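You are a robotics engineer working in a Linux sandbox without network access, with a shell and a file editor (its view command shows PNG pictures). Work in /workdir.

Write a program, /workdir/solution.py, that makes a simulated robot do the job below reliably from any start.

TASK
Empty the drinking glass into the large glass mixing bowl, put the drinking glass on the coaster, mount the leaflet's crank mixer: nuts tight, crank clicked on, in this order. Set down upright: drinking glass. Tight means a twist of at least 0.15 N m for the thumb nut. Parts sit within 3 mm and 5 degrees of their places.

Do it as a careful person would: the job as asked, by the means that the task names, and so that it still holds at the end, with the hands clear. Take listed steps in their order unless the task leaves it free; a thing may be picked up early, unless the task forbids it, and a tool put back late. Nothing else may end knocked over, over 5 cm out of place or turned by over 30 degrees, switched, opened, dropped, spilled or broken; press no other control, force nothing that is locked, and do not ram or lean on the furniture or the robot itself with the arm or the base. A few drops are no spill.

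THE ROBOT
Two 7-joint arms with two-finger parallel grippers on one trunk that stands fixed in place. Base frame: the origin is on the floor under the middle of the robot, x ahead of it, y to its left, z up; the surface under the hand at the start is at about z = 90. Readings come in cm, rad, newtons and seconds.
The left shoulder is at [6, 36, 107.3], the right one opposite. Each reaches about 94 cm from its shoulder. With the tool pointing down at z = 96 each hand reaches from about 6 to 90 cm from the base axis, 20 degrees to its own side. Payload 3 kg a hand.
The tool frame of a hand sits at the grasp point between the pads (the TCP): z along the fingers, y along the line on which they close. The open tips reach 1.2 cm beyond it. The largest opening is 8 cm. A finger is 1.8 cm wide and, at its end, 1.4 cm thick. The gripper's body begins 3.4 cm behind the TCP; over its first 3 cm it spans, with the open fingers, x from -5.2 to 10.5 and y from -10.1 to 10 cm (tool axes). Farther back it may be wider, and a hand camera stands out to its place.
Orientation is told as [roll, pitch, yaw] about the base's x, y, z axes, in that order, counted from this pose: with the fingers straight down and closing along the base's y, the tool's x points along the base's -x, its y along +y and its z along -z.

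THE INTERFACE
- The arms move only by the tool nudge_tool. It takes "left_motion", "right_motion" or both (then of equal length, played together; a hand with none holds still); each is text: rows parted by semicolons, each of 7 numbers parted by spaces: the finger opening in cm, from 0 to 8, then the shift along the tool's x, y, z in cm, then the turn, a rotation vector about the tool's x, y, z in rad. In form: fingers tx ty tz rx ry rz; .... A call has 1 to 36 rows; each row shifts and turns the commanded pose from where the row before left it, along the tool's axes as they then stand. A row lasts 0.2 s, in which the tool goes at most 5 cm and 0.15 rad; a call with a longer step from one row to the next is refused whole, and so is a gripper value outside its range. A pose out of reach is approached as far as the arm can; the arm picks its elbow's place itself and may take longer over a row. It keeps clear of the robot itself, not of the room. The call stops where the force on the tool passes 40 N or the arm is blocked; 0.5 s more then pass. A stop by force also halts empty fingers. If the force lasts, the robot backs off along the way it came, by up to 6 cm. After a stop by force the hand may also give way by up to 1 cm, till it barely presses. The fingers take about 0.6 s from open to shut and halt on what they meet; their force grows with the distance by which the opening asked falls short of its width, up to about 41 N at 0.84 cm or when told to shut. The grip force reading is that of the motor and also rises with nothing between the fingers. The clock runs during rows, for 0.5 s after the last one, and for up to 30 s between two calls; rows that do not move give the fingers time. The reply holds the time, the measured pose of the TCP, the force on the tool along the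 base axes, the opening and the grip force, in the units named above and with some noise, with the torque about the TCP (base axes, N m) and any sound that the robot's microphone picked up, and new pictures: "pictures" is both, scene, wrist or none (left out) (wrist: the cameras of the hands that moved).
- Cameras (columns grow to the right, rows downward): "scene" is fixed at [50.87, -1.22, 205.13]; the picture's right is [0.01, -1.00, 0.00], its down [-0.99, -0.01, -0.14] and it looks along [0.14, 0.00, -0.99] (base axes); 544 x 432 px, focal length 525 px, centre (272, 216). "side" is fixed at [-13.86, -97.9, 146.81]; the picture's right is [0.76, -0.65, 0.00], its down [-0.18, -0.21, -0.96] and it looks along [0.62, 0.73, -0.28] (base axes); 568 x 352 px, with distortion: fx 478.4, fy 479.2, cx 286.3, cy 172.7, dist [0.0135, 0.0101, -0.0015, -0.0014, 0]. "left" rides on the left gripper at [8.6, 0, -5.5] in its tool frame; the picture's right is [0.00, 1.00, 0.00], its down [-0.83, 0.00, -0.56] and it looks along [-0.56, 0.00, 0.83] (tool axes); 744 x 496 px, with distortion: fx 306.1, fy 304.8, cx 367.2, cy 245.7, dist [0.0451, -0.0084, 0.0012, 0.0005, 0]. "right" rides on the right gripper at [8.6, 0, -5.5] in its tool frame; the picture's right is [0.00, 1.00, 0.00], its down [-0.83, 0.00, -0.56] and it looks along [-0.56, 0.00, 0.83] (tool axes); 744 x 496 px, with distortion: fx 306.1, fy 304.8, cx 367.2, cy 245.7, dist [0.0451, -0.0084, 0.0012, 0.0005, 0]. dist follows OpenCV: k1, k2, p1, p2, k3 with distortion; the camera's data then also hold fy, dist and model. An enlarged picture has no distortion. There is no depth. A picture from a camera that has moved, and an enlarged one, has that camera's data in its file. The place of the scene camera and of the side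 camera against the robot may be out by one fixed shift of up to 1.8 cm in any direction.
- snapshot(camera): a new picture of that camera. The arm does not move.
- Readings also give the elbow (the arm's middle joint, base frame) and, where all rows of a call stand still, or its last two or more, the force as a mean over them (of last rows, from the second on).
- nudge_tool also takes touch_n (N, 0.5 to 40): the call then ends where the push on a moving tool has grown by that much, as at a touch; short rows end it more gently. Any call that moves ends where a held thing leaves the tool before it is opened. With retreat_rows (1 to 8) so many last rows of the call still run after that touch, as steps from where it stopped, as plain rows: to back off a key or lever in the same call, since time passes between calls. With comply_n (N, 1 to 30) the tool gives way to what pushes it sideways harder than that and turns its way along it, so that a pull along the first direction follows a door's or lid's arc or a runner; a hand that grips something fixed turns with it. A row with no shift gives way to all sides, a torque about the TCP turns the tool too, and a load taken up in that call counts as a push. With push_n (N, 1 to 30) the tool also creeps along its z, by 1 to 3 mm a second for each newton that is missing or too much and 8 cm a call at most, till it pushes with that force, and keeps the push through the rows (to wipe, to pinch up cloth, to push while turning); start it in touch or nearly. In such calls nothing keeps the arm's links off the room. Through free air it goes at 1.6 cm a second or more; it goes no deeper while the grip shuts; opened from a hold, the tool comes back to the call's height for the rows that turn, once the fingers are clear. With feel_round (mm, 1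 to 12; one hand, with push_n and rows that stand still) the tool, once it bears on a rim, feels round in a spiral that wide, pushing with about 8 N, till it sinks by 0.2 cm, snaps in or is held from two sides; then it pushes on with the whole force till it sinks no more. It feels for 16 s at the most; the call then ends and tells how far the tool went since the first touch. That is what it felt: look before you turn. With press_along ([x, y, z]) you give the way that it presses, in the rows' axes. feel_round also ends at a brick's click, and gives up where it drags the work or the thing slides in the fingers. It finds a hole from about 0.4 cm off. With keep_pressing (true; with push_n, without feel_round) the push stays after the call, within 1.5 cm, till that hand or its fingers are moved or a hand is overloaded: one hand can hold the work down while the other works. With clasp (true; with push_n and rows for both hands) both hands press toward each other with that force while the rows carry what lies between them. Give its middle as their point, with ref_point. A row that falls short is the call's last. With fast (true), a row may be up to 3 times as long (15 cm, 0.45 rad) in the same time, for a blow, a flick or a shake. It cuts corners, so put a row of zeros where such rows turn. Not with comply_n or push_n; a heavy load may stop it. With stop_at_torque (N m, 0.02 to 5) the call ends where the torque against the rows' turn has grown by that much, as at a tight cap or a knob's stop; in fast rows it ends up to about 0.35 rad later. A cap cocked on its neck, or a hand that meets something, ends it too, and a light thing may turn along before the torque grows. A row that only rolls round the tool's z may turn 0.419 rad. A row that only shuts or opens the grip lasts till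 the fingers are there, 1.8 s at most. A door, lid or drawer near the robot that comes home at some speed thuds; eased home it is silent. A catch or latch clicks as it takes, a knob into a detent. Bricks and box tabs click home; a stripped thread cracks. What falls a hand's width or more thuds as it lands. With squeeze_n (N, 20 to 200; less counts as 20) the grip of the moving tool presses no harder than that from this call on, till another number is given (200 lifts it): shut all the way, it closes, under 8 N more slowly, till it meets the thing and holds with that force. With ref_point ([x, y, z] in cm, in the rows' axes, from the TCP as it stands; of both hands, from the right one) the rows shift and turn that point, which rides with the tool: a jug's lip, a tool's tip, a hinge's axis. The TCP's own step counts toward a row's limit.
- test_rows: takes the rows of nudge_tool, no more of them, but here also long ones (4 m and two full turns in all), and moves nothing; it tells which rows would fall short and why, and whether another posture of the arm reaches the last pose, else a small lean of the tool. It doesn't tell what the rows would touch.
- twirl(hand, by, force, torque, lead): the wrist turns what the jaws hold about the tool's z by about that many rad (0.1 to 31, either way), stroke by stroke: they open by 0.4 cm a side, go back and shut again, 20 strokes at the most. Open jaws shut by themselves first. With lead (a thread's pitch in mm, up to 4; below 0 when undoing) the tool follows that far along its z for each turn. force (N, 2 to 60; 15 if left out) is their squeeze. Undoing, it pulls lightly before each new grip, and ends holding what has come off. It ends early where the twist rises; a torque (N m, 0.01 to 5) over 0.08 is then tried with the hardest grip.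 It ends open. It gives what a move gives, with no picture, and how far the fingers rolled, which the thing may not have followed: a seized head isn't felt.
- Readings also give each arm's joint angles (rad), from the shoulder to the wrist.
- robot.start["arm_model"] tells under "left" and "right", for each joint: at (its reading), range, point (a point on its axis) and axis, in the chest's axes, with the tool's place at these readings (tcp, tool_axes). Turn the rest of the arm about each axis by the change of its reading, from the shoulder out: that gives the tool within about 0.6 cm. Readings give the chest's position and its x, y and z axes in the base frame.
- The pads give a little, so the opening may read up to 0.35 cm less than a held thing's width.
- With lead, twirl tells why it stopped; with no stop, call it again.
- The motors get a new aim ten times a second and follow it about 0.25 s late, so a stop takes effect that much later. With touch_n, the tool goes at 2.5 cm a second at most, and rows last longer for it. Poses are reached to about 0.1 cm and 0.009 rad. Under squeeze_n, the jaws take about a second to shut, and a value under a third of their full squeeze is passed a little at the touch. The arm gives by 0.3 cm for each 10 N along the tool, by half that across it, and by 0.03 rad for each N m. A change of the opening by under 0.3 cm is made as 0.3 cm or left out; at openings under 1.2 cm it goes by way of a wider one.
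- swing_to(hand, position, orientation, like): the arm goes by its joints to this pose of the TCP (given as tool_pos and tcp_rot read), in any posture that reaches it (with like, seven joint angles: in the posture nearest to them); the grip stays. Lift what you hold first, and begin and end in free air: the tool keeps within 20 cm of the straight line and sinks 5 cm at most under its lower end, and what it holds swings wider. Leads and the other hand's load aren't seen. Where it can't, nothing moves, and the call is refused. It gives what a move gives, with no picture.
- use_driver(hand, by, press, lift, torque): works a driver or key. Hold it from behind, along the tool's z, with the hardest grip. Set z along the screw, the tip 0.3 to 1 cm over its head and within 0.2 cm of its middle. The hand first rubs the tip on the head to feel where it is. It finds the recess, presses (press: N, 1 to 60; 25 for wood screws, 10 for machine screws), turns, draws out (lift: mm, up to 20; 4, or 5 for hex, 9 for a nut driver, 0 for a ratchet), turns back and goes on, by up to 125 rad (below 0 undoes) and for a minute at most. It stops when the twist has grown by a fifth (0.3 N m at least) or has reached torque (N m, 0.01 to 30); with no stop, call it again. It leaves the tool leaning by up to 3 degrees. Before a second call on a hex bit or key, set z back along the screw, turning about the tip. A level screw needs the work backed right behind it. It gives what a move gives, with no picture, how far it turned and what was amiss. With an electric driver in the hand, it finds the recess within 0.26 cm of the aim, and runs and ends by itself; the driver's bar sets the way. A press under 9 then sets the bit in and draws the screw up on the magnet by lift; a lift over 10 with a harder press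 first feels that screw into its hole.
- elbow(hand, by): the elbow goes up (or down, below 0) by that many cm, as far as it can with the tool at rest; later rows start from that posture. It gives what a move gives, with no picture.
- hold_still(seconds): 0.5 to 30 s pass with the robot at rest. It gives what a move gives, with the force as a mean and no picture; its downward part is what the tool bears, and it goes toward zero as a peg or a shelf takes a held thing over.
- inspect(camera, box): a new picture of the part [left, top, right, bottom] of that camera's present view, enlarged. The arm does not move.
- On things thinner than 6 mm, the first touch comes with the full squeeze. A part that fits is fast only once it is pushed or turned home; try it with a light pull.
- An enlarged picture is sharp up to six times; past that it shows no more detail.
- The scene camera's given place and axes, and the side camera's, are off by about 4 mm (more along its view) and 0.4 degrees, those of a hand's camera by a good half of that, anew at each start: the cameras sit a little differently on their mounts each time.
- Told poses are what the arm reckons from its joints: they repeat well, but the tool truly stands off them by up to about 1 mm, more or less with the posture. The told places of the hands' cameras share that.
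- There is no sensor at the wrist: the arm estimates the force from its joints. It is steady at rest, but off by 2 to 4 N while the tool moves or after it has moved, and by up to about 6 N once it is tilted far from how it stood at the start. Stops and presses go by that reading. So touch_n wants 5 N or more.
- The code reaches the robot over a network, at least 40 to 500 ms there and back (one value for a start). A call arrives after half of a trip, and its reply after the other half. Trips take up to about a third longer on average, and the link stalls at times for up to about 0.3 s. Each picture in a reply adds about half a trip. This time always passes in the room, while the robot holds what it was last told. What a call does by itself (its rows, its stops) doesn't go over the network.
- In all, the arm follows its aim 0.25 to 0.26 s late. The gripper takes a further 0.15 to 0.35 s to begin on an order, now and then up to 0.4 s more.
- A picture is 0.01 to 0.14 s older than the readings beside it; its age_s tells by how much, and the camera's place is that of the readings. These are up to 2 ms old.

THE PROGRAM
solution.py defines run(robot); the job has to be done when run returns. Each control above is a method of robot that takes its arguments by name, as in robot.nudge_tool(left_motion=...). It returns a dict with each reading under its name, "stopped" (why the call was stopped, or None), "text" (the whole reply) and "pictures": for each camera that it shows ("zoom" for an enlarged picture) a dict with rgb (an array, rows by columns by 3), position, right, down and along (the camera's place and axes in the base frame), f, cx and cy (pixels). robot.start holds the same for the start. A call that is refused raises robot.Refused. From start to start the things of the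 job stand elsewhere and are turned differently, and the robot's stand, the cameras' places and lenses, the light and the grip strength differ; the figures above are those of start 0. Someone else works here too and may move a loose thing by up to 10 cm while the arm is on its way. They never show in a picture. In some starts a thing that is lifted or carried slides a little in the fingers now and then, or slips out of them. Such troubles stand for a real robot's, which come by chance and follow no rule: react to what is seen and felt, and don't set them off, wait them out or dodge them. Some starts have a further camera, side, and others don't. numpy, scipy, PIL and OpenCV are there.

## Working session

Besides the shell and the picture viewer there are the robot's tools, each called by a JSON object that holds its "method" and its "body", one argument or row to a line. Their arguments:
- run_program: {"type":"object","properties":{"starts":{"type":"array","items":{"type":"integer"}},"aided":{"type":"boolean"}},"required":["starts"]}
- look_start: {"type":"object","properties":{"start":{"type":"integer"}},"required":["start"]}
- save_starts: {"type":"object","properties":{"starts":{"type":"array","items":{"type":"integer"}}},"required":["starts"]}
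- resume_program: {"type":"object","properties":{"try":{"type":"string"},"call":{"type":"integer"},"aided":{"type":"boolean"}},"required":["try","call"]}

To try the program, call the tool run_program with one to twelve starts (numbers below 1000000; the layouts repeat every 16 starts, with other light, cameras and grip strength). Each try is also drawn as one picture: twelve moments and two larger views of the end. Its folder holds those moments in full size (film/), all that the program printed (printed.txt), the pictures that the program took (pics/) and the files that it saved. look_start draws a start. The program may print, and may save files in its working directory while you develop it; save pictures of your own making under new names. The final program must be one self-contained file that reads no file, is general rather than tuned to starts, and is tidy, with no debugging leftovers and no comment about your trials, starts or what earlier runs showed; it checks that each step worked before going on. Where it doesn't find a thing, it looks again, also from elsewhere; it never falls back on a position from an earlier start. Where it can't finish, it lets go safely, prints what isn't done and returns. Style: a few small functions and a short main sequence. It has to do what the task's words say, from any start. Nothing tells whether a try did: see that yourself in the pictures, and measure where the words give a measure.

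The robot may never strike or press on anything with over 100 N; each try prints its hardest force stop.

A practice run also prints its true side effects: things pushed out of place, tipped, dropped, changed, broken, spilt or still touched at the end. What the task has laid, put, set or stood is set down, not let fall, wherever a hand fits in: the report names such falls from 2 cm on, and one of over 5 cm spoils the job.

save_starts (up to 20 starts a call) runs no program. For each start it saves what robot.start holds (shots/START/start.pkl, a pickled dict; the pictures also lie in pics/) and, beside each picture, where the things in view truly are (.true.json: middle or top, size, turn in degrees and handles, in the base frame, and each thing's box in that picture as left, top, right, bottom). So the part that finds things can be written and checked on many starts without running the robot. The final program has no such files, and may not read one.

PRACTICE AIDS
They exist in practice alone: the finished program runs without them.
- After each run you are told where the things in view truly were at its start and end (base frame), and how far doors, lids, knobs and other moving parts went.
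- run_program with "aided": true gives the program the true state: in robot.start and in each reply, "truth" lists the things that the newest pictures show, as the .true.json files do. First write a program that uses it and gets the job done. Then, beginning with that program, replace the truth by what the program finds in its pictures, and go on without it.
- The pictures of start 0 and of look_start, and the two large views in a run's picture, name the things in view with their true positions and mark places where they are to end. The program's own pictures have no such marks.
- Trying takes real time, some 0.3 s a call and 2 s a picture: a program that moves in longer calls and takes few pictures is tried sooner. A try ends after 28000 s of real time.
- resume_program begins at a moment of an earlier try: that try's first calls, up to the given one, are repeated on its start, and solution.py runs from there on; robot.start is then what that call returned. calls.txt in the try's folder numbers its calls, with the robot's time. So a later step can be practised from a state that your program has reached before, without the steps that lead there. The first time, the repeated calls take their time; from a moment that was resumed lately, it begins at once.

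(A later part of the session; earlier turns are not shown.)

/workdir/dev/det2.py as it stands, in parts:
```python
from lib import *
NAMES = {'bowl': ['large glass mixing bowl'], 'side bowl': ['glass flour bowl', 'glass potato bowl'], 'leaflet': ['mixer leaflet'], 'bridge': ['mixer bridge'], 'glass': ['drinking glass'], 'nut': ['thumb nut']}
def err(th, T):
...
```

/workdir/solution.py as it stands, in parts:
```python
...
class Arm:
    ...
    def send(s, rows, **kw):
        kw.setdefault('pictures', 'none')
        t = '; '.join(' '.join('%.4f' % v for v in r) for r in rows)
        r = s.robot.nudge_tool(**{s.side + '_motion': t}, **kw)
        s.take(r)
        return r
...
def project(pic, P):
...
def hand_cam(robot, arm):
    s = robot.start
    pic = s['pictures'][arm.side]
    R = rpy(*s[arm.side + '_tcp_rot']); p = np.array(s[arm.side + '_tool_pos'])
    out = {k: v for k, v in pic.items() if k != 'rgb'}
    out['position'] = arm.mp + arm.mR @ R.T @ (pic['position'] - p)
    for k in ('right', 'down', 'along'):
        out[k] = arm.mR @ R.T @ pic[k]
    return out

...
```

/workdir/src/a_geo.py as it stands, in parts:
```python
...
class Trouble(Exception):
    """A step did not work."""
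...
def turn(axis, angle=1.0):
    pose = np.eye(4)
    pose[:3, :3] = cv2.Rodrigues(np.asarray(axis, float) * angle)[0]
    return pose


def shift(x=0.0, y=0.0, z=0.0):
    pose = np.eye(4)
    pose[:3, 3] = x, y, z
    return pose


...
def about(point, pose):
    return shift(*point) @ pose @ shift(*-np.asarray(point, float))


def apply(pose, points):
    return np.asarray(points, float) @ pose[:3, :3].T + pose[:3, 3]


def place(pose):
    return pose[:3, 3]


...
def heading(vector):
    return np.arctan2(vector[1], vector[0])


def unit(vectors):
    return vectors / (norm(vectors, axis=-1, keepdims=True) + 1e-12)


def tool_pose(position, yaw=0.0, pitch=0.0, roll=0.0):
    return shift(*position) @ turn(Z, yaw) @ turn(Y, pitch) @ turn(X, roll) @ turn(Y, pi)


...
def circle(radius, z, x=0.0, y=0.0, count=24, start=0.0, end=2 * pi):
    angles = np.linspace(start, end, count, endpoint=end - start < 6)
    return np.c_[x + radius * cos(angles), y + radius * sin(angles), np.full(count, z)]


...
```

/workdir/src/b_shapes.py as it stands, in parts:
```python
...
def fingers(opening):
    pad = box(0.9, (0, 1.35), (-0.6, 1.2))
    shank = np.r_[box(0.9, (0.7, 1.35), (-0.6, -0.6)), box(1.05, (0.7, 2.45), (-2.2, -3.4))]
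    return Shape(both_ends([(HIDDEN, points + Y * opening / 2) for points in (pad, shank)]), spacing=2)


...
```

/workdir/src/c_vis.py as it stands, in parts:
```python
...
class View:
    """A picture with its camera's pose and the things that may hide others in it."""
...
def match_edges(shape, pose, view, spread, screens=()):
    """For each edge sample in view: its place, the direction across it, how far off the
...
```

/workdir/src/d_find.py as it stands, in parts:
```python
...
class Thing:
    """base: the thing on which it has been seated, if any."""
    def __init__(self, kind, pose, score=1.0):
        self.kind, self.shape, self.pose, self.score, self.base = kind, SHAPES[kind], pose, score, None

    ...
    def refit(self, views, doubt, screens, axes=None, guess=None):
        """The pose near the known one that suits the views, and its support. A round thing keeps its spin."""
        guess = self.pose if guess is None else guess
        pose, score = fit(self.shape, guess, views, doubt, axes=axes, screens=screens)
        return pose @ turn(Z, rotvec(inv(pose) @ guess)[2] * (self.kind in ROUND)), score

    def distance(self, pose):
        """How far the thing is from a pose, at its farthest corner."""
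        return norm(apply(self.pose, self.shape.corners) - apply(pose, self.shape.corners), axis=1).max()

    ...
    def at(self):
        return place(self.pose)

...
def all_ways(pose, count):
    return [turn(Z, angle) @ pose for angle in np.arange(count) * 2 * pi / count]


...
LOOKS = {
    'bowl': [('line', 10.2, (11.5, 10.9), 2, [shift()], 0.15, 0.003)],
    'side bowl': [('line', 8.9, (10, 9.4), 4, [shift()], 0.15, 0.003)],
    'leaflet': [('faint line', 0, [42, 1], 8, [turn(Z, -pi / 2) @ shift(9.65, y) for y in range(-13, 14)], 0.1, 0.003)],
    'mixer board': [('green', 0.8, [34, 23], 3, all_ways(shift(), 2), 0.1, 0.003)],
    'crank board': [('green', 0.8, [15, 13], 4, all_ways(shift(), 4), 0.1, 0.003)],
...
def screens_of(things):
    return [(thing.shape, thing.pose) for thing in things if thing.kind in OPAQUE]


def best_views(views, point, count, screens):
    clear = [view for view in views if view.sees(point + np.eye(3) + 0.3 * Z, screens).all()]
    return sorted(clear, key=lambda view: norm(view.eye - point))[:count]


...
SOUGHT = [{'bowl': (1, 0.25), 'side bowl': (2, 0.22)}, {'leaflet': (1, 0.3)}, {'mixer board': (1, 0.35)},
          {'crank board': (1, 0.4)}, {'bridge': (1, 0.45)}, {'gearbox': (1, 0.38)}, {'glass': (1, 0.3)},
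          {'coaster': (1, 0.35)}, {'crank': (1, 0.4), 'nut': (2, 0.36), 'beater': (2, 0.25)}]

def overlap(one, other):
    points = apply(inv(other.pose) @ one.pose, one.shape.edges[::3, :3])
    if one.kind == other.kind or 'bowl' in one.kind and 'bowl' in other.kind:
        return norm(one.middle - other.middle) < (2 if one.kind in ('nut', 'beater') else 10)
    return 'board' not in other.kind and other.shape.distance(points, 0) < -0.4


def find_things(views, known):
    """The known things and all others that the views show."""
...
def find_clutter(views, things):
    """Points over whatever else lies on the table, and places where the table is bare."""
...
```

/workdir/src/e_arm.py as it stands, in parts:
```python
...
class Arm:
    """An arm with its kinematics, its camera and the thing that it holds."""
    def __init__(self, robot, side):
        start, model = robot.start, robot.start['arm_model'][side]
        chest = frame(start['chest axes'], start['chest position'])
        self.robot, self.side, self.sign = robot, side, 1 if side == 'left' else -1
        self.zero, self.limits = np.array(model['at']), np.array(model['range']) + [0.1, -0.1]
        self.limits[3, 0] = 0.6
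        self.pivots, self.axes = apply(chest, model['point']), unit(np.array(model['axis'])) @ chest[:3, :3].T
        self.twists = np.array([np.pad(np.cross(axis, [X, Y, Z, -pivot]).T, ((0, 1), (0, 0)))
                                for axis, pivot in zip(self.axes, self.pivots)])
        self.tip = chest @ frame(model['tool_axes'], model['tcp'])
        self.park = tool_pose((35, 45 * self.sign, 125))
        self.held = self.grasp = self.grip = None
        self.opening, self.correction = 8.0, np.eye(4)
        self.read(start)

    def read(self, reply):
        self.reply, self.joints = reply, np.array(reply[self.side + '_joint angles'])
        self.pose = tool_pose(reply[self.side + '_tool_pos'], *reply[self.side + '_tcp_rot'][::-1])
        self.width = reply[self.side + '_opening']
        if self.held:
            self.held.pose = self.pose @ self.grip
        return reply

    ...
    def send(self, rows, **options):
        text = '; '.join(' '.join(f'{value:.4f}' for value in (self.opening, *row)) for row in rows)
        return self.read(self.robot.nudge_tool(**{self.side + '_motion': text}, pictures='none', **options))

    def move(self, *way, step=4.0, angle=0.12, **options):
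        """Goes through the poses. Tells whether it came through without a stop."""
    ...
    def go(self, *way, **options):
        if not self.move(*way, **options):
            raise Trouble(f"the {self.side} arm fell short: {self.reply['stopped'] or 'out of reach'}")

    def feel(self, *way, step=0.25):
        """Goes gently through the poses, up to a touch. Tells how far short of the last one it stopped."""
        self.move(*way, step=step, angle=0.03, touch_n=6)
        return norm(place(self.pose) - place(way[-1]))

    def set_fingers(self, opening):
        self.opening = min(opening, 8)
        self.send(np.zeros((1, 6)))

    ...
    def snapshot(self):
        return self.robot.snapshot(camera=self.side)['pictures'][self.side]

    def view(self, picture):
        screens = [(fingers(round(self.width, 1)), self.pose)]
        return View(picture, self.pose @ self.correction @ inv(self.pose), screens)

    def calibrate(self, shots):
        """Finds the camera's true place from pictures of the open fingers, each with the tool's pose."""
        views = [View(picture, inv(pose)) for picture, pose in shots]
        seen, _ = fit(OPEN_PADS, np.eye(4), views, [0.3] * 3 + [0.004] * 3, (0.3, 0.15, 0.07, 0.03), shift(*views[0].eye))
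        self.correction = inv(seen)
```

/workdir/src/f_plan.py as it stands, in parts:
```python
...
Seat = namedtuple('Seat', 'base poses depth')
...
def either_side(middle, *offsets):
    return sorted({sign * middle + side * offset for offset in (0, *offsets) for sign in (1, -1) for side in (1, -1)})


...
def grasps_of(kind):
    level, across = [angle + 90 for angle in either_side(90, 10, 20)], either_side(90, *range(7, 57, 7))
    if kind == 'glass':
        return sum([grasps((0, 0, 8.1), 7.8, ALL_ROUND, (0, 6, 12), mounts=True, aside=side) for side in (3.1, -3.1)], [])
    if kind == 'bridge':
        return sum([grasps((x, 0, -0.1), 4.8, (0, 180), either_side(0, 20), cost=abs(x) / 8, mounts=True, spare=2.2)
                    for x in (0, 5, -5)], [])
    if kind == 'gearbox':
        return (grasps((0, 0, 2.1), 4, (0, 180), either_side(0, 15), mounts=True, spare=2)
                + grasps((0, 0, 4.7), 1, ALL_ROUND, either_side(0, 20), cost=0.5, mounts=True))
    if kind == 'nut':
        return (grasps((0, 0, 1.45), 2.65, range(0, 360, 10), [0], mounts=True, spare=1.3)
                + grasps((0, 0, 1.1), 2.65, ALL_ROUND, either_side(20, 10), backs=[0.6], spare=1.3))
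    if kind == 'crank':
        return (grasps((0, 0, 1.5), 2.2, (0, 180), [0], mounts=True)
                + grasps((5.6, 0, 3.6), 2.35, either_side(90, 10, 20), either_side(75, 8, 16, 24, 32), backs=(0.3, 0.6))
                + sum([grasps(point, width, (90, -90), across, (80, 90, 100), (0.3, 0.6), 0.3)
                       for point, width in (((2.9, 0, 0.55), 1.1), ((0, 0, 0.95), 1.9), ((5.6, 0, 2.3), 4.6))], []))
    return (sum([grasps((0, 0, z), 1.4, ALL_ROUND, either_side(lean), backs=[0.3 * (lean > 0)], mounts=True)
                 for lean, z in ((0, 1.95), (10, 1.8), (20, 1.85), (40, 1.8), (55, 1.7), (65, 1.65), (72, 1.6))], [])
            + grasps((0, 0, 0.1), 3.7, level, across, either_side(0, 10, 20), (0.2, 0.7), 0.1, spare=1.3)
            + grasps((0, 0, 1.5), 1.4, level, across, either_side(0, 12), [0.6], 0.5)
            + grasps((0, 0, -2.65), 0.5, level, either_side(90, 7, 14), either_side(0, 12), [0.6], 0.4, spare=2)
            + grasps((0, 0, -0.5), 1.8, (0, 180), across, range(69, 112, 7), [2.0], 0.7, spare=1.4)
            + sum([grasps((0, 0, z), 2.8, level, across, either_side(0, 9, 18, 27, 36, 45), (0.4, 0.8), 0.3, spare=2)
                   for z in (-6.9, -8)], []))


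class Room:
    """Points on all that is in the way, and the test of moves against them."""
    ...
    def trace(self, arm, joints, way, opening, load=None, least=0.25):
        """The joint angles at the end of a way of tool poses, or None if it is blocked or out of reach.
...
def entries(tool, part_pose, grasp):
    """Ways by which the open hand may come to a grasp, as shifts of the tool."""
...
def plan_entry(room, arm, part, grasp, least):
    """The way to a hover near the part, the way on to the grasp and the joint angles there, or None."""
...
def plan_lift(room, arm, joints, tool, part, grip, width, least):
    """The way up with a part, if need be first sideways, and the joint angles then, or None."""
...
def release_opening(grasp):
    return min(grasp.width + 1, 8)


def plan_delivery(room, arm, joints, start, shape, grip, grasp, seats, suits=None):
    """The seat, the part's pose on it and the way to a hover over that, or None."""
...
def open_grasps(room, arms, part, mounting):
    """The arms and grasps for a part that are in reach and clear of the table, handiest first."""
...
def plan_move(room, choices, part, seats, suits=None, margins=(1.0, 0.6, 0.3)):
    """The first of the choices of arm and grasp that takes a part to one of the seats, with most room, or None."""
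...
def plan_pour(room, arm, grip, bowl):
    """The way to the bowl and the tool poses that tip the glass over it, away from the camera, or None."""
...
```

```bash
cd /workdir && python - <<'E'
p='src/f_plan.py'; s=open(p).read()
s=s.replace("either_side(20, 10), backs=[0.6], spare=1.3))","either_side(20, 10), backs=[0.6], cost=0.3, mounts=True, spare=1.3))")
open(p,'w').write(s)
E
cat > src/g_job.py <<'E'


# ---------------------------------------------------------------- looking, taking and putting

# Where a hand looks the table over from: x, y on its own side, z and pitch.
LOOKOUTS = [(52, 34, 128, 0.3), (68, 30, 124, 0.15), (68, 8, 122, 0), (50, 8, 128, 0.3)]
# For each part: what it goes on, its poses there and how far above them it is clear of that.
MOUNTS = {
    'glass': ('coaster', [all_ways(shift(z=0.6), 24)], 2),
    'bridge': ('bowl', [all_ways(turn(Z, pi / 2) @ shift(z=11.3), 2)], 3),
    'beater': ('bridge', [[shift(x) @ spin for spin in all_ways(shift(), 24)] for x in (HOLE, -HOLE)], 10.6),
    'gearbox': ('bridge', [all_ways(shift(z=0.68), 2)], 3),
    'nut': ('gearbox', [[shift(x) @ spin for spin in all_ways(shift(z=1), 24)] for x in (STUD, -STUD)], 2),
    'crank': ('gearbox', [all_ways(shift(z=4.1), 2)], 1.5),
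}


class Cell:
    """The arms and what is known of the table."""

    def __init__(self, robot):
        self.robot, self.arms = robot, [Arm(robot, side) for side in ('left', 'right')]
        self.things, self.clutter, self.places, self.surveys = [], None, None, 0
        self.table = Thing('coaster', shift(z=TABLE))

    def all(self, kind):
        found = [thing for thing in self.things if thing.kind == kind]
        if not found:
            raise Trouble(f'the {kind} is not to be seen')
        return found

    def holder(self):
        return next((arm for arm in self.arms if arm.held), None)

    def others(self, *but):
        return [thing for thing in self.things if thing not in (*but, *[arm.held for arm in self.arms])]

    def room(self, *but):
        return Room(self.others(*but), self.clutter)

    def relocate(self, thing, pose):
        for rider in [other for other in self.things if other.base is thing]:
            self.relocate(rider, pose @ inv(thing.pose) @ rider.pose)
        thing.pose = pose

    def travel(self, arm, goal):
        route = self.things and self.room().route(arm, arm.joints, arm.pose, goal, round(arm.width, 1), arm.load, -2)
        arm.go(*(route[0] if route else [shift(z=max(0, 122 - arm.pose[2, 3])) @ arm.pose, goal]))

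    def make_way(self, arm=None):
        """Parks the arms but this one."""
        for other in self.arms:
            if other is not arm and norm(place(other.pose) - place(other.park)) > 2:
                self.travel(other, other.park)

    def survey(self):
        """Looks the table over, each time from other places, and finds anew what is not where it was."""
        views, back, yaw = [], (0, 8, -3)[self.surveys % 3], (0, 0.4, -0.4)[self.surveys % 3]
        for arm in self.arms:
            self.make_way(arm)
            shots = []
            if not arm.held and arm.opening < 8:
                arm.set_fingers(8)
            for x, y, z, pitch in LOOKOUTS:
                self.travel(arm, tool_pose((x - back, y * arm.sign, z), yaw * arm.sign, 0 if arm.held else pitch))
                shots.append((arm.snapshot(), arm.pose))
            if not self.surveys:
                arm.calibrate(shots)
            views += [arm.view(*shot) for shot in shots]
        self.surveys += 1
        for thing in self.others():
            if not thing.base and not self.finds_again(thing, views):
                self.things.remove(thing)
        held = [arm.held for arm in self.arms if arm.held]
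        self.things = find_things(views, self.things)
        self.clutter, self.places = find_clutter(views, self.others())

    def finds_again(self, thing, views):
        screens = screens_of(self.others(thing))
        pose, score = thing.refit(best_views(views, thing.middle, 4, []) or views, doubt_of(thing), screens)
        return score > needed(thing.kind) and thing.distance(pose) < 0.8

    def look(self, arm):
        """A view from the arm's camera. The hold on its load is measured in it."""
        picture = arm.snapshot()
        if arm.held:
            view, best = arm.view(picture, arm.pose, False), (None, 0)
            for angle, sag in product((0, 0.25, -0.25, 0.5, -0.5), (0, 0.8)):
                guess = shift(z=-sag) @ arm.pose @ turn(Y, angle) @ arm.grip
                doubt = [0.3, 0.1, 0.3, 0.1 if arm.held.kind in ('beater', 'crank') else 0.02, 0.15, 0.1]
                best = max(best, arm.held.refit([view], doubt, [], arm.pose, guess), key=lambda find: find[1])
                if best[1] > 0.45:
                    break
            if best[1] < 0.2:
                raise Trouble(f'the {arm.held.kind} has shifted in the hand')
            arm.held.pose, arm.grip = best[0], inv(arm.pose) @ best[0]
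        return arm.view(picture, arm.pose)

    def measure(self, thing, views):
        """Sets a thing's pose from near views. Tells how far that is from the one known before."""
        screens = [(other.shape, other.pose) for other in self.others(thing) if other.kind != 'glass']
        pose, score = thing.refit(views, doubt_of(thing), screens)
        if score < 0.2:
            raise Trouble(f'the {thing.kind} is not where it was')
        moved = thing.distance(pose)
        self.relocate(thing, pose)
        return moved

    def seats(self, kind):
        """The seats for a kind of part that are still free."""
        base, sites, depth = MOUNTS[kind]
        base = self.all(base)[0]
        taken = [thing.at for thing in self.things if thing.kind == kind and thing.base]
        return [Seat(base, poses, depth) for poses in sites if all(norm(place(base.pose @ poses[0]) - at) > 2 for at in taken)]

    def stops(self, part):
        """The seats for a part, then places on the table to take it anew, each with the test that it leads on."""
        room, stops = self.room(part), [(self.seats(part.kind), None)]
        rests = {'beater': [turn(Y, 1.48)], 'crank': [shift(), part.pose]}.get(part.kind, [shift()])
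        spots = {tuple(min(self.places, key=lambda spot: norm(spot - (44, y)))) for y in (0, 18, -18)}
        for rest in rests:
            points = apply(rest, part.shape.corners)
            rest = shift(*-(points.min(0) + points.max(0))[:2] / 2, -points[:, 2].min()) @ rest

            def leads_on(arm, grip, pose, seats=stops[-1][0], mounting=len(stops) == 1, known={}):
                if (key := (mounting, pose.tobytes())) not in known:
                    staged = Thing(part.kind, pose)
                    known[key] = plan_move(room, open_grasps(room, self.arms, staged, mounting), staged, seats, None, [1.0])
                return known[key]
            stops.append(([Seat(self.table, [shift(*spot) @ pose for pose in all_ways(rest, 12)], 2) for spot in spots], leads_on))
        return stops

    def plan(self, parts, suits=None):
        """A part, and a plan that takes it to its seat or else to a stop on the way."""
        for level, part in product(range(3), parts):
            room = self.room(part)
            for seats, leads_on in self.stops(part)[level:level + 1]:
                if plan := plan_move(room, open_grasps(room, self.arms, part, not level), part, seats, leads_on or suits):
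                    return part, plan
        raise Trouble(f'no hand can get at the {parts[0].kind}')

    def approach(self, part, plan):
        """Brings the open hand round a part, minding the part on the way."""
        arm, grasp = plan.arm, plan.grasp
        self.make_way(arm)
        arm.set_fingers(grasp.opening)
        arm.go(*plan.way)
        views = [self.look(arm)]
        self.measure(part, views)
        entry = [shift(*place(pose) - place(plan.entry[-1])) @ part.pose @ grasp.pose for pose in plan.entry]
        room = self.room(part)
        if room.trace(arm, arm.joints, [arm.pose, *entry], grasp.opening, None, 0.1) is None:
            raise Trouble(f'the way to the {part.kind} is blocked')
        arm.go(entry[0])
        arm.exit = entry[-2::-1]
        if arm.feel(*entry[1:]) > 0.6:
            raise Trouble(f'the hand met something on its way to the {part.kind}')
        if self.measure(part, [*views, self.look(arm)]) > 0.1:
            arm.feel(part.pose @ grasp.pose)

    def take(self, part, plan):
        arm, grasp = plan.arm, plan.grasp
        self.approach(part, plan)
        arm.set_fingers(0)
        if arm.width < 0.2 or abs(arm.width - grasp.width) > 1.2:
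            raise Trouble(f'the fingers missed the {part.kind}')
        grip = inv(arm.pose) @ part.pose
        arm.held, arm.grasp, arm.grip, part.base = part, grasp, shift(y=-apply(grip, place(grasp.pose))[1]) @ grip, None
        self.look(arm)
        for least in (1.0, 0.6, 0.3, 0):
            if lift := plan_lift(self.room(), arm, arm.joints, arm.pose, part, arm.grip, round(arm.width, 1), least):
                break
        arm.exit = []
        arm.go(*(lift[0] if lift else [shift(z=12) @ arm.pose]), step=2.5)
        self.look(arm)
        return arm

    def align(self, arm, seat, pose, height, asides=()):
        """Brings the load to a height over its seat, by what the camera shows of both."""
        def hover():
            return shift(z=height) @ seat.base.pose @ pose @ inv(arm.grip)
        views, room = [], self.room()
        for aside in asides:
            tool = shift(*unit(hover()[:3, 1] * [1, 1, 0]) * aside) @ hover()
            if room.trace(arm, arm.joints, [arm.pose, tool], round(arm.width, 1), arm.load) is not None:
                arm.go(tool)
                views.append(self.look(arm))
        for _ in range(4):
            arm.go(hover())
            views.append(self.look(arm))
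            if seat.base is not self.table:
                self.measure(seat.base, views)
            if arm.held.distance(hover() @ arm.grip) < 0.3:
                return arm.go(hover())
        raise Trouble(f'the {arm.held.kind} does not come into line')

    def lower(self, arm, seat, pose):
        """Lowers the load onto its seat. Tells whether it went all the way."""
        if seat.depth > 5:
            self.align(arm, seat, pose, seat.depth)
            if arm.feel(shift(z=2.2 - seat.depth) @ arm.pose) > 0.5:
                return False
        self.align(arm, seat, pose, min(seat.depth, 2.2) if seat.depth > 5 else seat.depth, (3.5, -3.5) * (seat.depth < 5 and seat.base is not self.table))
        goal = seat.base.pose @ pose
        arm.feel(shift(z=-0.3) @ goal @ inv(arm.grip), step=0.12)
        self.look(arm)
        return arm.held.distance(goal) < (1.2 if seat.base is self.table else 0.45)

    def release(self, arm):
        part, arm.held = arm.held, None
        arm.set_fingers(release_opening(arm.grasp))
        arm.go(*[shift(*step) @ arm.pose for step in entries(arm.pose, part.pose, arm.grasp)[0][::-1]], step=2)
        return part

    def put(self, arm):
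        """Puts the load on its seat, or else at a stop on the way. Tells whether it is seated."""
        stops = self.stops(arm.held)[not arm.grasp.mounts:]
        for seats, suits in stops + [(seats, None) for seats, suits in stops if suits]:
            if delivery := plan_delivery(self.room(), arm, arm.joints, arm.pose, arm.held.shape, arm.grip, arm.grasp, seats, suits):
                break
        else:
            raise Trouble(f'there is no way to put the {arm.held.kind} down')
        seat, pose, way = delivery
        self.make_way(arm)
        arm.go(*way)
        for _ in range(3):
            if self.lower(arm, seat, pose):
                break
            arm.go(shift(z=seat.depth + (seat.base.pose @ pose)[2, 3] - arm.held.pose[2, 3]) @ arm.pose, step=1)
        else:
            raise Trouble(f'the {arm.held.kind} does not go home')
        if arm.held.kind == 'crank' and seat.base is not self.table:
            self.click(arm)
        part = self.release(arm)
        self.measure(part, [self.look(arm)])
        if seat.base is not self.table and norm(part.at - place(seat.base.pose @ pose)) < 0.9:
            part.base = seat.base
        return bool(part.base)

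    def click(self, arm):
        for push in (15, 30):
            if 'snap' in arm.send(np.zeros((8, 6)), push_n=push)['text']:
                return
        raise Trouble('the crank does not click on')

    def recover(self):
        """Draws the hands back and looks everything over again."""
        for arm in self.arms:
            if arm.held and arm.width < 0.2:
                self.things.remove(arm.held)
                arm.held = None
            if arm.exit:
                arm.held = None
                arm.set_fingers(max(arm.opening, arm.width + 1))
                arm.move(*arm.exit, step=1)
                arm.exit = []
        self.survey()
E
cat > src/h_main.py <<'E'


# ---------------------------------------------------------------- the job

def pour(cell):
    bowl = cell.all('bowl')[0]
    arm = cell.holder() or cell.take(*cell.plan(cell.all('glass'), lambda arm, grip, _: plan_pour(cell.room(*cell.all('glass')), arm, grip, bowl)))
    for _ in range(3):
        if not (plan := plan_pour(cell.room(), arm, arm.grip, bowl)):
            raise Trouble('there is no room to pour')
        cell.make_way(arm)
        arm.go(*plan[0], step=2.5)
        if cell.measure(bowl, [cell.look(arm)]) < 1:
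            break
    arm.go(*plan[1], step=1, angle=0.036)
    cell.robot.hold_still(seconds=3)
    arm.go(*plan[1][::-1])


def mount(cell, kind):
    for _ in range(5):
        loose = [part for part in cell.all(kind) if not part.base]
        if cell.put(cell.holder() or cell.take(*cell.plan(loose))):
            return
    raise Trouble(f'the {kind} does not stay in its place')


def screw(cell):
    pass


STEPS = [('empty the glass into the bowl', pour), ('put the glass on the coaster', mount, 'glass'),
         ('set the bridge on the bowl', mount, 'bridge'), *[('hang a beater in the bridge', mount, 'beater')] * 2,
         ('put the gearbox on', mount, 'gearbox'), *[('put a nut on', mount, 'nut'), ('tighten a nut', screw)] * 2,
         ('click the crank on', mount, 'crank')]


def attempt(cell, step, *details):
    """Does a step; after a mishap it looks again and tries anew."""
    for tries_left in range(4, -1, -1):
        try:
            if tries_left < 4:
                cell.recover()
            return step(cell, *details)
        except Trouble as trouble:
            print(trouble)
            if not tries_left:
                raise


def run(robot):
    cell = Cell(robot)
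    cell.survey()
    for name, *step in STEPS:
        attempt(cell, *step)
    cell.make_way()
E
python - <<'E'
p='/workdir/src/e_arm.py'; s=open(p).read()
old=s[s.index("    def view(self, picture):"):s.index("    def calibrate")]
s=s.replace(old,'''    def view(self, picture, pose, with_load=True):
        screens = [(fingers(round(self.width, 1)), pose)]
        if with_load and self.held and self.held.kind != 'glass':
            screens.append((self.held.shape, pose @ self.grip))
        return View(picture, pose @ self.correction @ inv(pose), screens)

''')
s=s.replace("self.opening, self.correction = 8.0, np.eye(4)","self.opening, self.correction, self.exit = 8.0, np.eye(4), []")
open(p,'w').write(s)
p='/workdir/src/d_find.py'; s=open(p).read()
s=s.replace('''def overlap(one, other):''','''def needed(kind):
    return next(group[kind][1] for group in SOUGHT if kind in group)


def doubt_of(thing):
    """How far a thing may be off its known pose, along and about the base's axes."""
    tilt = LOOKS[thing.kind][0][-1] if thing.kind in ('beater', 'crank') else 0.004
    return [0.6, 0.6, 0.2 if thing.kind in ('beater', 'crank') else 0.08, tilt, tilt, 0.1]


def overlap(one, other):''')
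open(p,'w').write(s)
E
cat runs/012_start12/solution.py | tail -60; ls runs/012_start12; cat runs/012_start12/printed.txt | cut -c1-330 | tail -30
```

```text
        s.pt = np.array(m['point']) + start['chest position']
        s.ax = np.array(m['axis']); s.ax /= np.linalg.norm(s.ax, axis=1)[:, None]
        s.tcp = np.array(m['tcp']) + start['chest position']
        s.R = np.array(m['tool_axes']).T
    def fk(s, q):
        R, t, pts, axs = np.eye(3), np.zeros(3), [], []
        for p, a, d in zip(s.pt, s.ax, q - s.at):
            pts.append(R @ p + t); axs.append(R @ a)
            Q = rot(a * d)
            t = t + R @ (p - Q @ p); R = R @ Q
        return R @ s.tcp + t, R @ s.R, np.array(pts), np.array(axs)
    def ik(s, p, R, q, its=30):
        q = q.copy()
        for _ in range(its):
            P, Q, pts, axs = s.fk(q)
            e = np.r_[(p - P) / 30, cv2.Rodrigues(R @ Q.T)[0].ravel()]
            n = np.linalg.norm(e)
            if n < 2e-3: return q, True
            J = np.vstack([np.cross(axs, P - pts).T / 30, axs.T])
            room = np.minimum(q - s.lim[:, 0], s.lim[:, 1] - q)
            w = np.clip(room / 0.5, 0.05, 1)
            dq = w * (J.T @ np.linalg.solve((J * w) @ J.T + 1e-3 * np.eye(6), e * min(1, 0.4 / n)))
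            q = np.clip(q + dq, s.lim[:, 0] + 0.05, s.lim[:, 1] - 0.05)
        return q, False
    def follow(s, q, p, R):
        P, Q = s.fk(q)[:2]
        rv = rotvec(R @ Q.T)
        n = int(max(np.linalg.norm(p - P) / 10, np.linalg.norm(rv) / 0.35)) + 1
        for i in range(1, n + 1):
            q, ok = s.ik(P + (p - P) * i / n, rot(rv * i / n) @ Q, q)
            if not ok: break
        return q, ok
D = np.radians
class X:
    def __init__(s, robot):
        s.robot = robot; s.T = {}; s.L = Arm(robot, 'left'); s.R = Arm(robot, 'right')
        s.L.grip, s.R.grip = s.L.opening, s.R.opening
        s.note(robot.start)
    def note(s, r, *names):
        s.T.update({t['name']: [] for t in r.get('truth', [])})
        for t in r.get('truth', []):
            s.T[t['name']].append({**t, 'centre': t.get('centre', t.get('top'))})
        for n in names:
            print('   ', n, [(t['centre'], t['yaw'], t['tilt'], t['foot_top_z']) for t in s.T.get(n, [])])
    def c(s, n, i=0): return np.array(s.T[n][i]['centre'])
    def show(s, a, tag):
        print(tag, a.mp.round(2), 'F', a.f, 'M', a.m, 'op', a.opening, [l[:110] for l in a.r['text'].split('\n') if not l.startswith(('left', 'right', 'chest', 'clock', 'stops so'))])
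    def sync(s, a, r):
        a.take(r); a.p, a.R = a.mp.copy(), a.mR.copy(); a.grip = a.opening
def run(robot):
    x = X(robot); a = x.R; note, show = x.note, x.show
    r = robot.twirl(hand='right', by=31, force=15, torque=0.06, lead=1.0); x.sync(a, r); show(a, 'twirl')
    note(robot.snapshot(camera='right'), 'thumb nut', 'mixer bridge')
    print(a.r['right_tcp_rot'], a.q)
    a.go(R=rpy(0, 0, D(60)))
    a.go(grip=0); show(a, 'shut')
    for k in range(14):
        r = a.send([[0, 0, 0, 0, 0, 0, 0.05]] * 2 + [[0] * 7] * 3, pictures='wrist')
        note(r)
        print(k, r['right_tcp_rot'][2], a.m, a.f, a.opening, [(t['centre'], t['yaw']) for n in ('thumb nut', 'mixer bridge') for t in x.T[n] if t['centre'][2] > 100])
calls.txt
film
film.png
pics
printed.txt
solution.py
twirl [ 65.2   13.17 103.7 ] F [ 0.2 -0.2  0.6] M [ 0.2  -0.12  0.09] op 4.14 ['fingers rolled: 5.009', 'strokes: 8', 'stopped: the twist at the wrist rose to the torque asked for']
    thumb nut [([65.2, 13.1, 103.2], -88.0, 0, [102.4, 104.0]), ([47.4, -24.4, 91.6], 55.0, 0, [90.8, 92.4])]
    mixer bridge [([65.0, 4.9, 101.6], -91.0, 0, [99.1, 104.2])]
[0.002, 0.003, 1.105] [ 0.583  0.848  0.215  0.887 -0.162  1.424 -0.354]
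shut [ 65.2   13.17 103.7 ] F [-1.4  0.1 -0.2] M [-0.01 -0.47  0.23] op 2.62 []
0 0.951 [ 0.17 -0.26  0.04] [-0.1 -2.   1.6] 2.62 [([65.2, 13.1, 103.2], -94.0), ([65.0, 4.9, 101.6], -91.0)]
1 0.854 [-0.04 -0.06  0.17] [-0.1 -0.5  1.1] 2.62 [([65.2, 13.1, 103.2], -100.0), ([65.0, 4.9, 101.6], -91.0)]
2 0.752 [0.03 0.04 0.18] [2.4 0.2 1.6] 2.62 [([65.2, 13.1, 103.2], -105.0), ([64.9, 4.9, 101.6], -92.0)]
3 0.655 [ 0.12 -0.09  0.25] [2.  0.  1.7] 2.62 [([65.2, 13.1, 103.2], -111.0), ([64.7, 5.0, 101.6], -94.0)]
4 0.551 [ 0.09 -0.2   0.19] [1.2 0.9 1.4] 2.61 [([65.2, 13.2, 103.2], -114.0), ([64.6, 5.0, 101.6], -95.0)]
5 0.454 [ 0.03 -0.31  0.17] [0.6 2.8 0. ] 2.59 [([65.2, 13.3, 103.2], -117.0), ([64.2, 5.1, 101.6], -97.0)]
6 0.353 [-0.09 -0.38  0.32] [-1.2  3.6  1. ] 2.58 [([65.4, 13.2, 103.2], -118.0), ([64.3, 5.1, 101.6], -98.0)]
7 0.257 [ 0.03 -0.31  0.31] [0.4 2.2 1.8] 2.56 [([65.4, 13.2, 103.2], -121.0), ([64.2, 5.1, 101.6], -99.0)]
8 0.161 [ 0.04 -0.25  0.36] [ 1.9  2.8 -0.6] 2.56 [([65.5, 13.2, 103.2], -125.0), ([64.2, 5.1, 101.7], -99.0)]
9 0.058 [-0.04 -0.15  0.34] [3.7 3.6 1.6] 2.56 [([65.6, 13.2, 103.2], -130.0), ([64.2, 5.1, 101.7], -99.0)]
10 -0.037 [ 0.37 -0.33  0.36] [3.8 2.  1.1] 2.58 [([65.6, 13.1, 103.3], -134.0), ([64.3, 5.0, 101.7], -100.0)]
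11 -0.135 [-0.17 -0.37  0.32] [3.3 5.3 0.9] 2.58 [([65.7, 13.1, 103.3], -138.0), ([64.2, 5.0, 101.7], -100.0)]
12 -0.237 [ 0.09 -0.04  0.45] [2.8 4.  1.5] 2.61 [([65.7, 13.1, 103.2], -138.0), ([64.3, 5.0, 101.7], -100.0)]
13 -0.339 [-0.12 -0.13  0.36] [1.8 4.8 0. ] 2.62 [([65.8, 13.0, 103.2], -139.0), ([64.3, 5.0, 101.7], -101.0)]
```

```bash
cd /workdir && python - <<'E'
p='src/h_main.py'; s=open(p).read()
s=s.replace('''def screw(cell):
    pass
''','''def twist(arm):
    """The mean torque on the tool about the vertical."""
    return np.mean([arm.robot.hold_still(seconds=0.5)[arm.side + '_moment'][2] for _ in range(8)])


def screw(cell):
    nut = next(nut for nut in cell.all('nut') if nut.base and not nut.tight)
    room = cell.room(nut)
    choices = [(arm, grasp) for arm, grasp in open_grasps(room, cell.arms, nut, True) if not grasp.cost]
    plan = next((Plan(arm, grasp, *entry[:2]) for arm, grasp in choices
                 if (entry := plan_entry(room, arm, nut, grasp, 0.3)) and abs(entry[2][6]) < 1), None)
    if not plan:
        raise Trouble('no hand can turn the nut')
    cell.approach(nut, plan)
    arm = plan.arm
    for _ in range(7):
        reply = arm.read(cell.robot.twirl(hand=arm.side, by=31, force=15, lead=1, torque=0.06))
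        arm.opening = arm.width
        if 'rose' not in (reply['stopped'] or ''):
            continue
        arm.go(about(place(arm.pose), turn(Z, arm.joints[6] + 0.3)) @ arm.pose)
        arm.set_fingers(0)
        arm.send([np.zeros(6)] * 6 + [(0, 0, 0, 0, 0, 0.05)] * 12, push_n=8, stop_at_torque=0.45)
        loaded = twist(arm)
        arm.set_fingers(4)
        nut.tight = loaded - twist(arm) > 0.21
        if nut.tight:
            break
    arm.go(shift(z=5) @ arm.pose)
    arm.exit = []
    cell.measure(nut.base.base, [cell.look(arm)])
    if not nut.tight:
        raise Trouble('the nut does not get tight')
''')
open(p,'w').write(s)
p='src/d_find.py'; s=open(p).read()
s=s.replace("self.kind, self.shape, self.pose, self.score, self.base = kind, SHAPES[kind], pose, score, None","self.kind, self.shape, self.pose, self.score = kind, SHAPES[kind], pose, score\n        self.base, self.tight = None, False")
open(p,'w').write(s)
E
cat > dev/hooks.py <<'E'


# ================================================================ development hooks
import base64, pickle, time, traceback
np.set_printoptions(precision=2, suppress=True, linewidth=200)
_log = open('log.txt', 'w')
_S = dict(calls=0, truth=[], clock=0, pic=0, t0=time.time())
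def log(*a):
    print(f"[{_S['calls']}]", *a, file=_log, flush=True)
class Proxy:
    def __init__(s, r): s.r, s.start, s.Refused = r, r.start, r.Refused
    def __getattr__(s, name):
        def call(**k):
            rep = getattr(s.r, name)(**k); _S['calls'] += 1
            if isinstance(rep, dict):
                if name == 'snapshot': _S['truth'] = rep.get('truth') or []; _S['pic'] = _S['calls']
                _S['clock'] = rep.get('clock', _S['clock'])
                extra = [l[:130] for l in rep.get('text', '').split('\n') if l.startswith(('stopped', 'heard', 'fingers rolled')) or 'short' in l]
                side = k.get('hand') or ('left' if 'left_motion' in k else 'right')
                if name == 'twirl' or extra or 'push_n' in k or (_VERBOSE and name == 'nudge_tool'):
                    log('   ', name, side, {a: b for a, b in k.items() if a in ('touch_n', 'push_n')}, rep.get(side + '_tool_pos'), 'F', rep.get(side + '_ft_force'), 'op', rep.get(side + '_opening'), extra)
            return rep
        return call
_NAMES = {'bowl': ['large glass mixing bowl'], 'bridge': ['mixer bridge'], 'glass': ['drinking glass'], 'nut': ['thumb nut']}
_MID = {'glass': (0, 0, 5.4), 'bowl': (0, 0, 5.15), 'coaster': (0, 0, .3), 'bridge': (0, 0, .3), 'beater': (0, 0, -3.8), 'gearbox': (0, 0, 2.35), 'nut': (0, 0, .8), 'crank': (2.85, 0, 2.3)}
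def _err(th):
    if th.kind not in _MID: return ''
    c = apply(th.pose, _MID[th.kind])
    T = [t for t in _S['truth'] if t['name'] in _NAMES.get(th.kind, [th.kind]) and 'centre' in t]
    tilt = np.degrees(np.arccos(min(1, th.pose[2, 2])))
    txt = f"at {c} yaw {np.degrees(heading(th.pose[:3, 0])):.1f} tilt {tilt:.1f}"
    if T:
        t = min(T, key=lambda t: norm(c - t['centre'])); txt += f" ERR {c - t['centre']} true yaw {t.get('yaw')} tilt {t.get('tilt')}"
    return txt
def _overlay(view, th, tag):
    im = (np.exp(view.image) - 16).clip(0, 255).astype(np.uint8)[:, :, ::-1].copy()
    m = match_edges(th.shape, th.pose, view, .06)
    for u, r in zip(view.project(m[:, :3]), m):
        ok = r[7] * np.exp(-.5 * (r[6] / .08) ** 2) > .4
        cv2.circle(im, tuple((u * 16).astype(int)), 18, (0, 255, 0) if ok else (255, 0, 255), -1, cv2.LINE_AA, 4)
    cv2.putText(im, f"{_S['pic']} {tag} {th.kind}", (8, 24), 0, .8, (0, 255, 255), 2)
    cv2.imwrite(f"ov_{_S['pic']:03d}_{tag}_{th.kind.replace(' ', '')}.jpg", im)
_refit = Thing.refit
def _refit2(s, views, *a, **k):
    r = _refit(s, views, *a, **k); _S['scores'] = _S.get('scores', []) + [round(float(r[1]), 2)]; _S['views'] = views; _S['tried'] = Thing(s.kind, r[0]); return r
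Thing.refit = _refit2
def _wrap(cls, name, before=None, after=None):
    f = getattr(cls, name)
    def g(s, *a, **k):
        if before: before(s, *a)
        try: r = f(s, *a, **k)
        except Trouble as e:
            if not getattr(e, 'seen', 0):
                e.seen = 1; log('TROUBLE in', name, e, _S.get('scores'))
                if name in ('look', 'measure'): _overlay(_S['views'][-1], _S['tried'], 'fail')
            raise
        if after: after(s, r, *a)
        return r
    setattr(cls, name, g)
def _clear(*a): _S['scores'] = []
def _after_look(c, r, arm):
    if arm.held:
        log('  held', arm.held.kind, _S['scores'], 'slid %.2f' % arm.held.distance(arm.pose @ _S['grip']), 'w', arm.width, _err(arm.held)); _overlay(_S['views'][-1], arm.held, 'held')
def _before_look(c, arm): _clear(); _S['grip'] = arm.grip
_wrap(Cell, 'look', _before_look, _after_look)
_wrap(Cell, 'measure', _clear, lambda c, r, th, views, *a: (log('  meas', th.kind, _S['scores'], f'n{len(views)} moved {r:.2f}', _err(th)), _overlay(views[-1], th, 'meas')))
_wrap(Cell, 'survey', None, lambda c, r, *a: log('survey', ' '.join(f'{t.kind}:{t.score:.2f}@{t.at[:2].round(0)}' for t in c.things)))
def _tdesc(T): return f"{place(T)} lean {np.degrees(np.arccos(-T[2,2])):.0f} yaw {np.degrees(heading(-T[:3,0])):.0f}"
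_wrap(Cell, 'approach', lambda c, part, p: log('approach', part.kind, p.arm.side, 'w', p.grasp.width, 'mounts', p.grasp.mounts, _tdesc(p.entry[-1])), lambda c, r, part, p: log('  at', _tdesc(p.arm.pose), 'q', p.arm.joints))
_wrap(Cell, 'take')
_wrap(Cell, 'lower', lambda c, arm, seat, pose: log('lower', arm.held.kind, 'on', 'table' if seat.base is c.table else seat.base.kind, _tdesc(seat.base.pose @ pose @ inv(arm.grip))),
      lambda c, r, arm, seat, pose: log('  lowered', r, 'off', arm.held.at - place(seat.base.pose @ pose), 'dist %.2f' % arm.held.distance(seat.base.pose @ pose), 'q', arm.joints))
_wrap(Cell, 'put', None, lambda c, r, *a: log('put ->', r))
_twist = twist
def twist(arm):
    r = _twist(arm); log('   twist %.3f' % r, arm.joints[6]); return r
def _dump(cell, k):
    ix = lambda t: None if t is None else cell.things.index(t)
    st = dict(step=k, calls=_S['calls'], things=[{**t.__dict__, 'shape': None, 'base': ix(t.base)} for t in cell.things],
              cell={a: b for a, b in cell.__dict__.items() if a not in ('robot', 'arms', 'things', 'table')},
              arms=[{**a.__dict__, 'robot': None, 'reply': None, 'held': ix(a.held), 'grasp': a.grasp and tuple(a.grasp)} for a in cell.arms])
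    pickle.dump(st, open(f'state_{k:02d}.pkl', 'wb'))
def _restore(robot, st):
    cell = Cell.__new__(Cell); cell.__dict__.update(st['cell']); cell.robot = robot; cell.table = Thing('coaster', shift(z=TABLE))
    cell.things = [Thing(d['kind'], d['pose']) for d in st['things']]
    for t, d in zip(cell.things, st['things']): t.__dict__.update({**d, 'shape': t.shape, 'base': None if d['base'] is None else cell.things[d['base']]})
    cell.arms = []
    for d in st['arms']:
        a = Arm.__new__(Arm); a.__dict__.update(d); a.robot = robot; a.held = None if d['held'] is None else cell.things[d['held']]; a.grasp = d['grasp'] and Grasp(*d['grasp']); cell.arms.append(a)
    _S['calls'] = st['calls']
    return cell
_attempt = attempt
def attempt(cell, step, *details):
    k = _S['step'] = _S.get('step', -1) + 1
    if k >= _LAST: raise SystemExit
    _dump(cell, k); log('==== step', k, STEPS[k][0], 'clock', _S['clock'], 'real %.0f' % (time.time() - _S['t0']))
    return _attempt(cell, step, *details)
_run = run
def run(robot):
    robot = Proxy(robot)
    try:
        if _RESUME:
            st = pickle.loads(base64.b64decode(_RESUME)); cell = _restore(robot, st); _S['step'] = st['step'] - 1
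            for name, *step in STEPS[st['step']:]: attempt(cell, *step)
            cell.make_way()
        else: _run(robot)
    except SystemExit: pass
    except Exception: log(traceback.format_exc()); print(traceback.format_exc()[-600:])
    log('end clock', _S['clock'], 'real %.0f' % (time.time() - _S['t0']))
E
cat > dev/build.py <<'E'
import sys, glob, base64, pickle, argparse
a = argparse.ArgumentParser(); a.add_argument('--resume'); a.add_argument('--last', type=int, default=99); a.add_argument('--final', action='store_true'); a.add_argument('-v', action='store_true'); a = a.parse_args()
src = ''.join(open(f).read() for f in sorted(glob.glob('/workdir/src/[a-z]_*.py')))
if not a.final:
    st = open(a.resume, 'rb').read() if a.resume else b''
    if st: print('resume at call', pickle.loads(st)['calls'])
    src += f"\n_RESUME = {base64.b64encode(st)!r}\n_LAST = {a.last}\n_VERBOSE = {a.v}\n" + open('/workdir/dev/hooks.py').read()
compile(src, 'solution.py', 'exec')
open('/workdir/solution.py', 'w').write(src)
E
python dev/build.py -v && python -m pyflakes solution.py 2>/dev/null | head; cd /tmp && python -c "
import sys; sys.path.insert(0,'/workdir'); import solution; print('ok')"
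```

```text
ok
```

{"method": "run_program", "body": {
  "starts": [12],
  "aided": true
}}

```text
start 12: the program ran to its end; ended at 1475 s after 603 calls; force stops 0; side effects: none; picture: runs/015_start12/film.png
truly, at the start (base frame, cm): drinking glass middle [69.5, -13.2, 95.4], turned 164.0 degrees; large glass mixing bowl middle [65.0, 5.0, 95.2], turned -90.0 degrees; coaster top [69.0, -29.1, 90.5], turned -107.0 degrees; mixer bridge middle [59.0, 36.5, 93.3], turned 0.0 degrees; beater middle [68.9, 24.8, 97.4], turned -90.0 degrees; beater middle [75.7, 24.8, 97.4], turned -90.0 degrees; gearbox middle [56.0, 22.7, 93.1], turned -162.0 degrees; thumb nut middle [48.7, -16.0, 91.6], turned -90.0 degrees; thumb nut middle [47.4, -24.4, 91.6], turned 55.0 degrees; crank middle [54.7, -20.6, 92.0], turned 174.0 degrees; mixer board middle [62.5, 31.0, 95.6], turned -90.0 degrees; crank board middle [52.2, -19.5, 90.8], turned -90.0 degrees
truly, at the end (base frame, cm): drinking glass middle [69.2, -29.1, 96.0], turned -16.0 degrees; large glass mixing bowl middle [64.1, 5.2, 95.2], turned -94.0 degrees; coaster top [69.0, -29.1, 90.5], turned -107.0 degrees; mixer bridge middle [63.5, 5.3, 101.6], turned -109.0 degrees; beater middle [62.8, 3.3, 97.5], turned -123.0 degrees; beater middle [64.2, 7.5, 97.5], turned -123.0 degrees; gearbox middle [63.5, 5.2, 104.3], turned -110.0 degrees; thumb nut middle [48.7, -16.2, 91.6], turned -90.0 degrees; thumb nut middle [66.2, 13.1, 103.2], turned -24.0 degrees; crank middle [54.8, -20.7, 92.0], turned 174.0 degrees; mixer board middle [62.5, 31.0, 95.6], turned -90.0 degrees; mixer leaflet middle [94.9, 5.9, 103.3], turned -92.0 degrees; balloon whisk middle [62.8, 47.5, 92.2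], turned 4.0 degrees; glass flour bowl middle [59.0, -41.5, 94.5], turned -70.0 degrees; crank board middle [52.3, -19.7, 90.8], turned -89.0 degrees
truly, parts that move: kitchen scale tare button slides from 0 (shut) to 2 (open) mm: -0 at the start, -0 to -0 on the way, -0 at the end
the nut does not get tight
the nut does not get tight
the left arm fell short: out of reach
the left arm fell short: out of reach
the left arm fell short: out of reach
((x - back, y * arm.sign, z), yaw * arm.sign, 0 if arm.held else pitch))
    ~~~~~~~~~~~^^^^^^^^^^^^^^^^^^^^^^^^^^^^^^^^^^^^^^^^^^^^^^^^^^^^^^^^^^^^^^^^^^^^^^^^^^^^^^^^^^^^^^^
  File "solution.py", line 913, in travel
    arm.go(*(route[0] if route else [shift(z=max(0, 122 - arm.pose[2, 3])) @ arm.pose, goal]))
    ~~~~~~^^^^^^^^^^^^^^^^^^^^^^^^^^^^^^^^^^^^^^^^^^^^^^^^^^^^^^^^^^^^^^^^^^^^^^^^^^^^^^^^^^^^
  File "solution.py", line 623, in go
    raise Trouble(f"the {self.side} arm fell short: {self.reply['stopped'] or 'out of reach'}")
<run_path>.Trouble: the left arm fell short: out of reach
```

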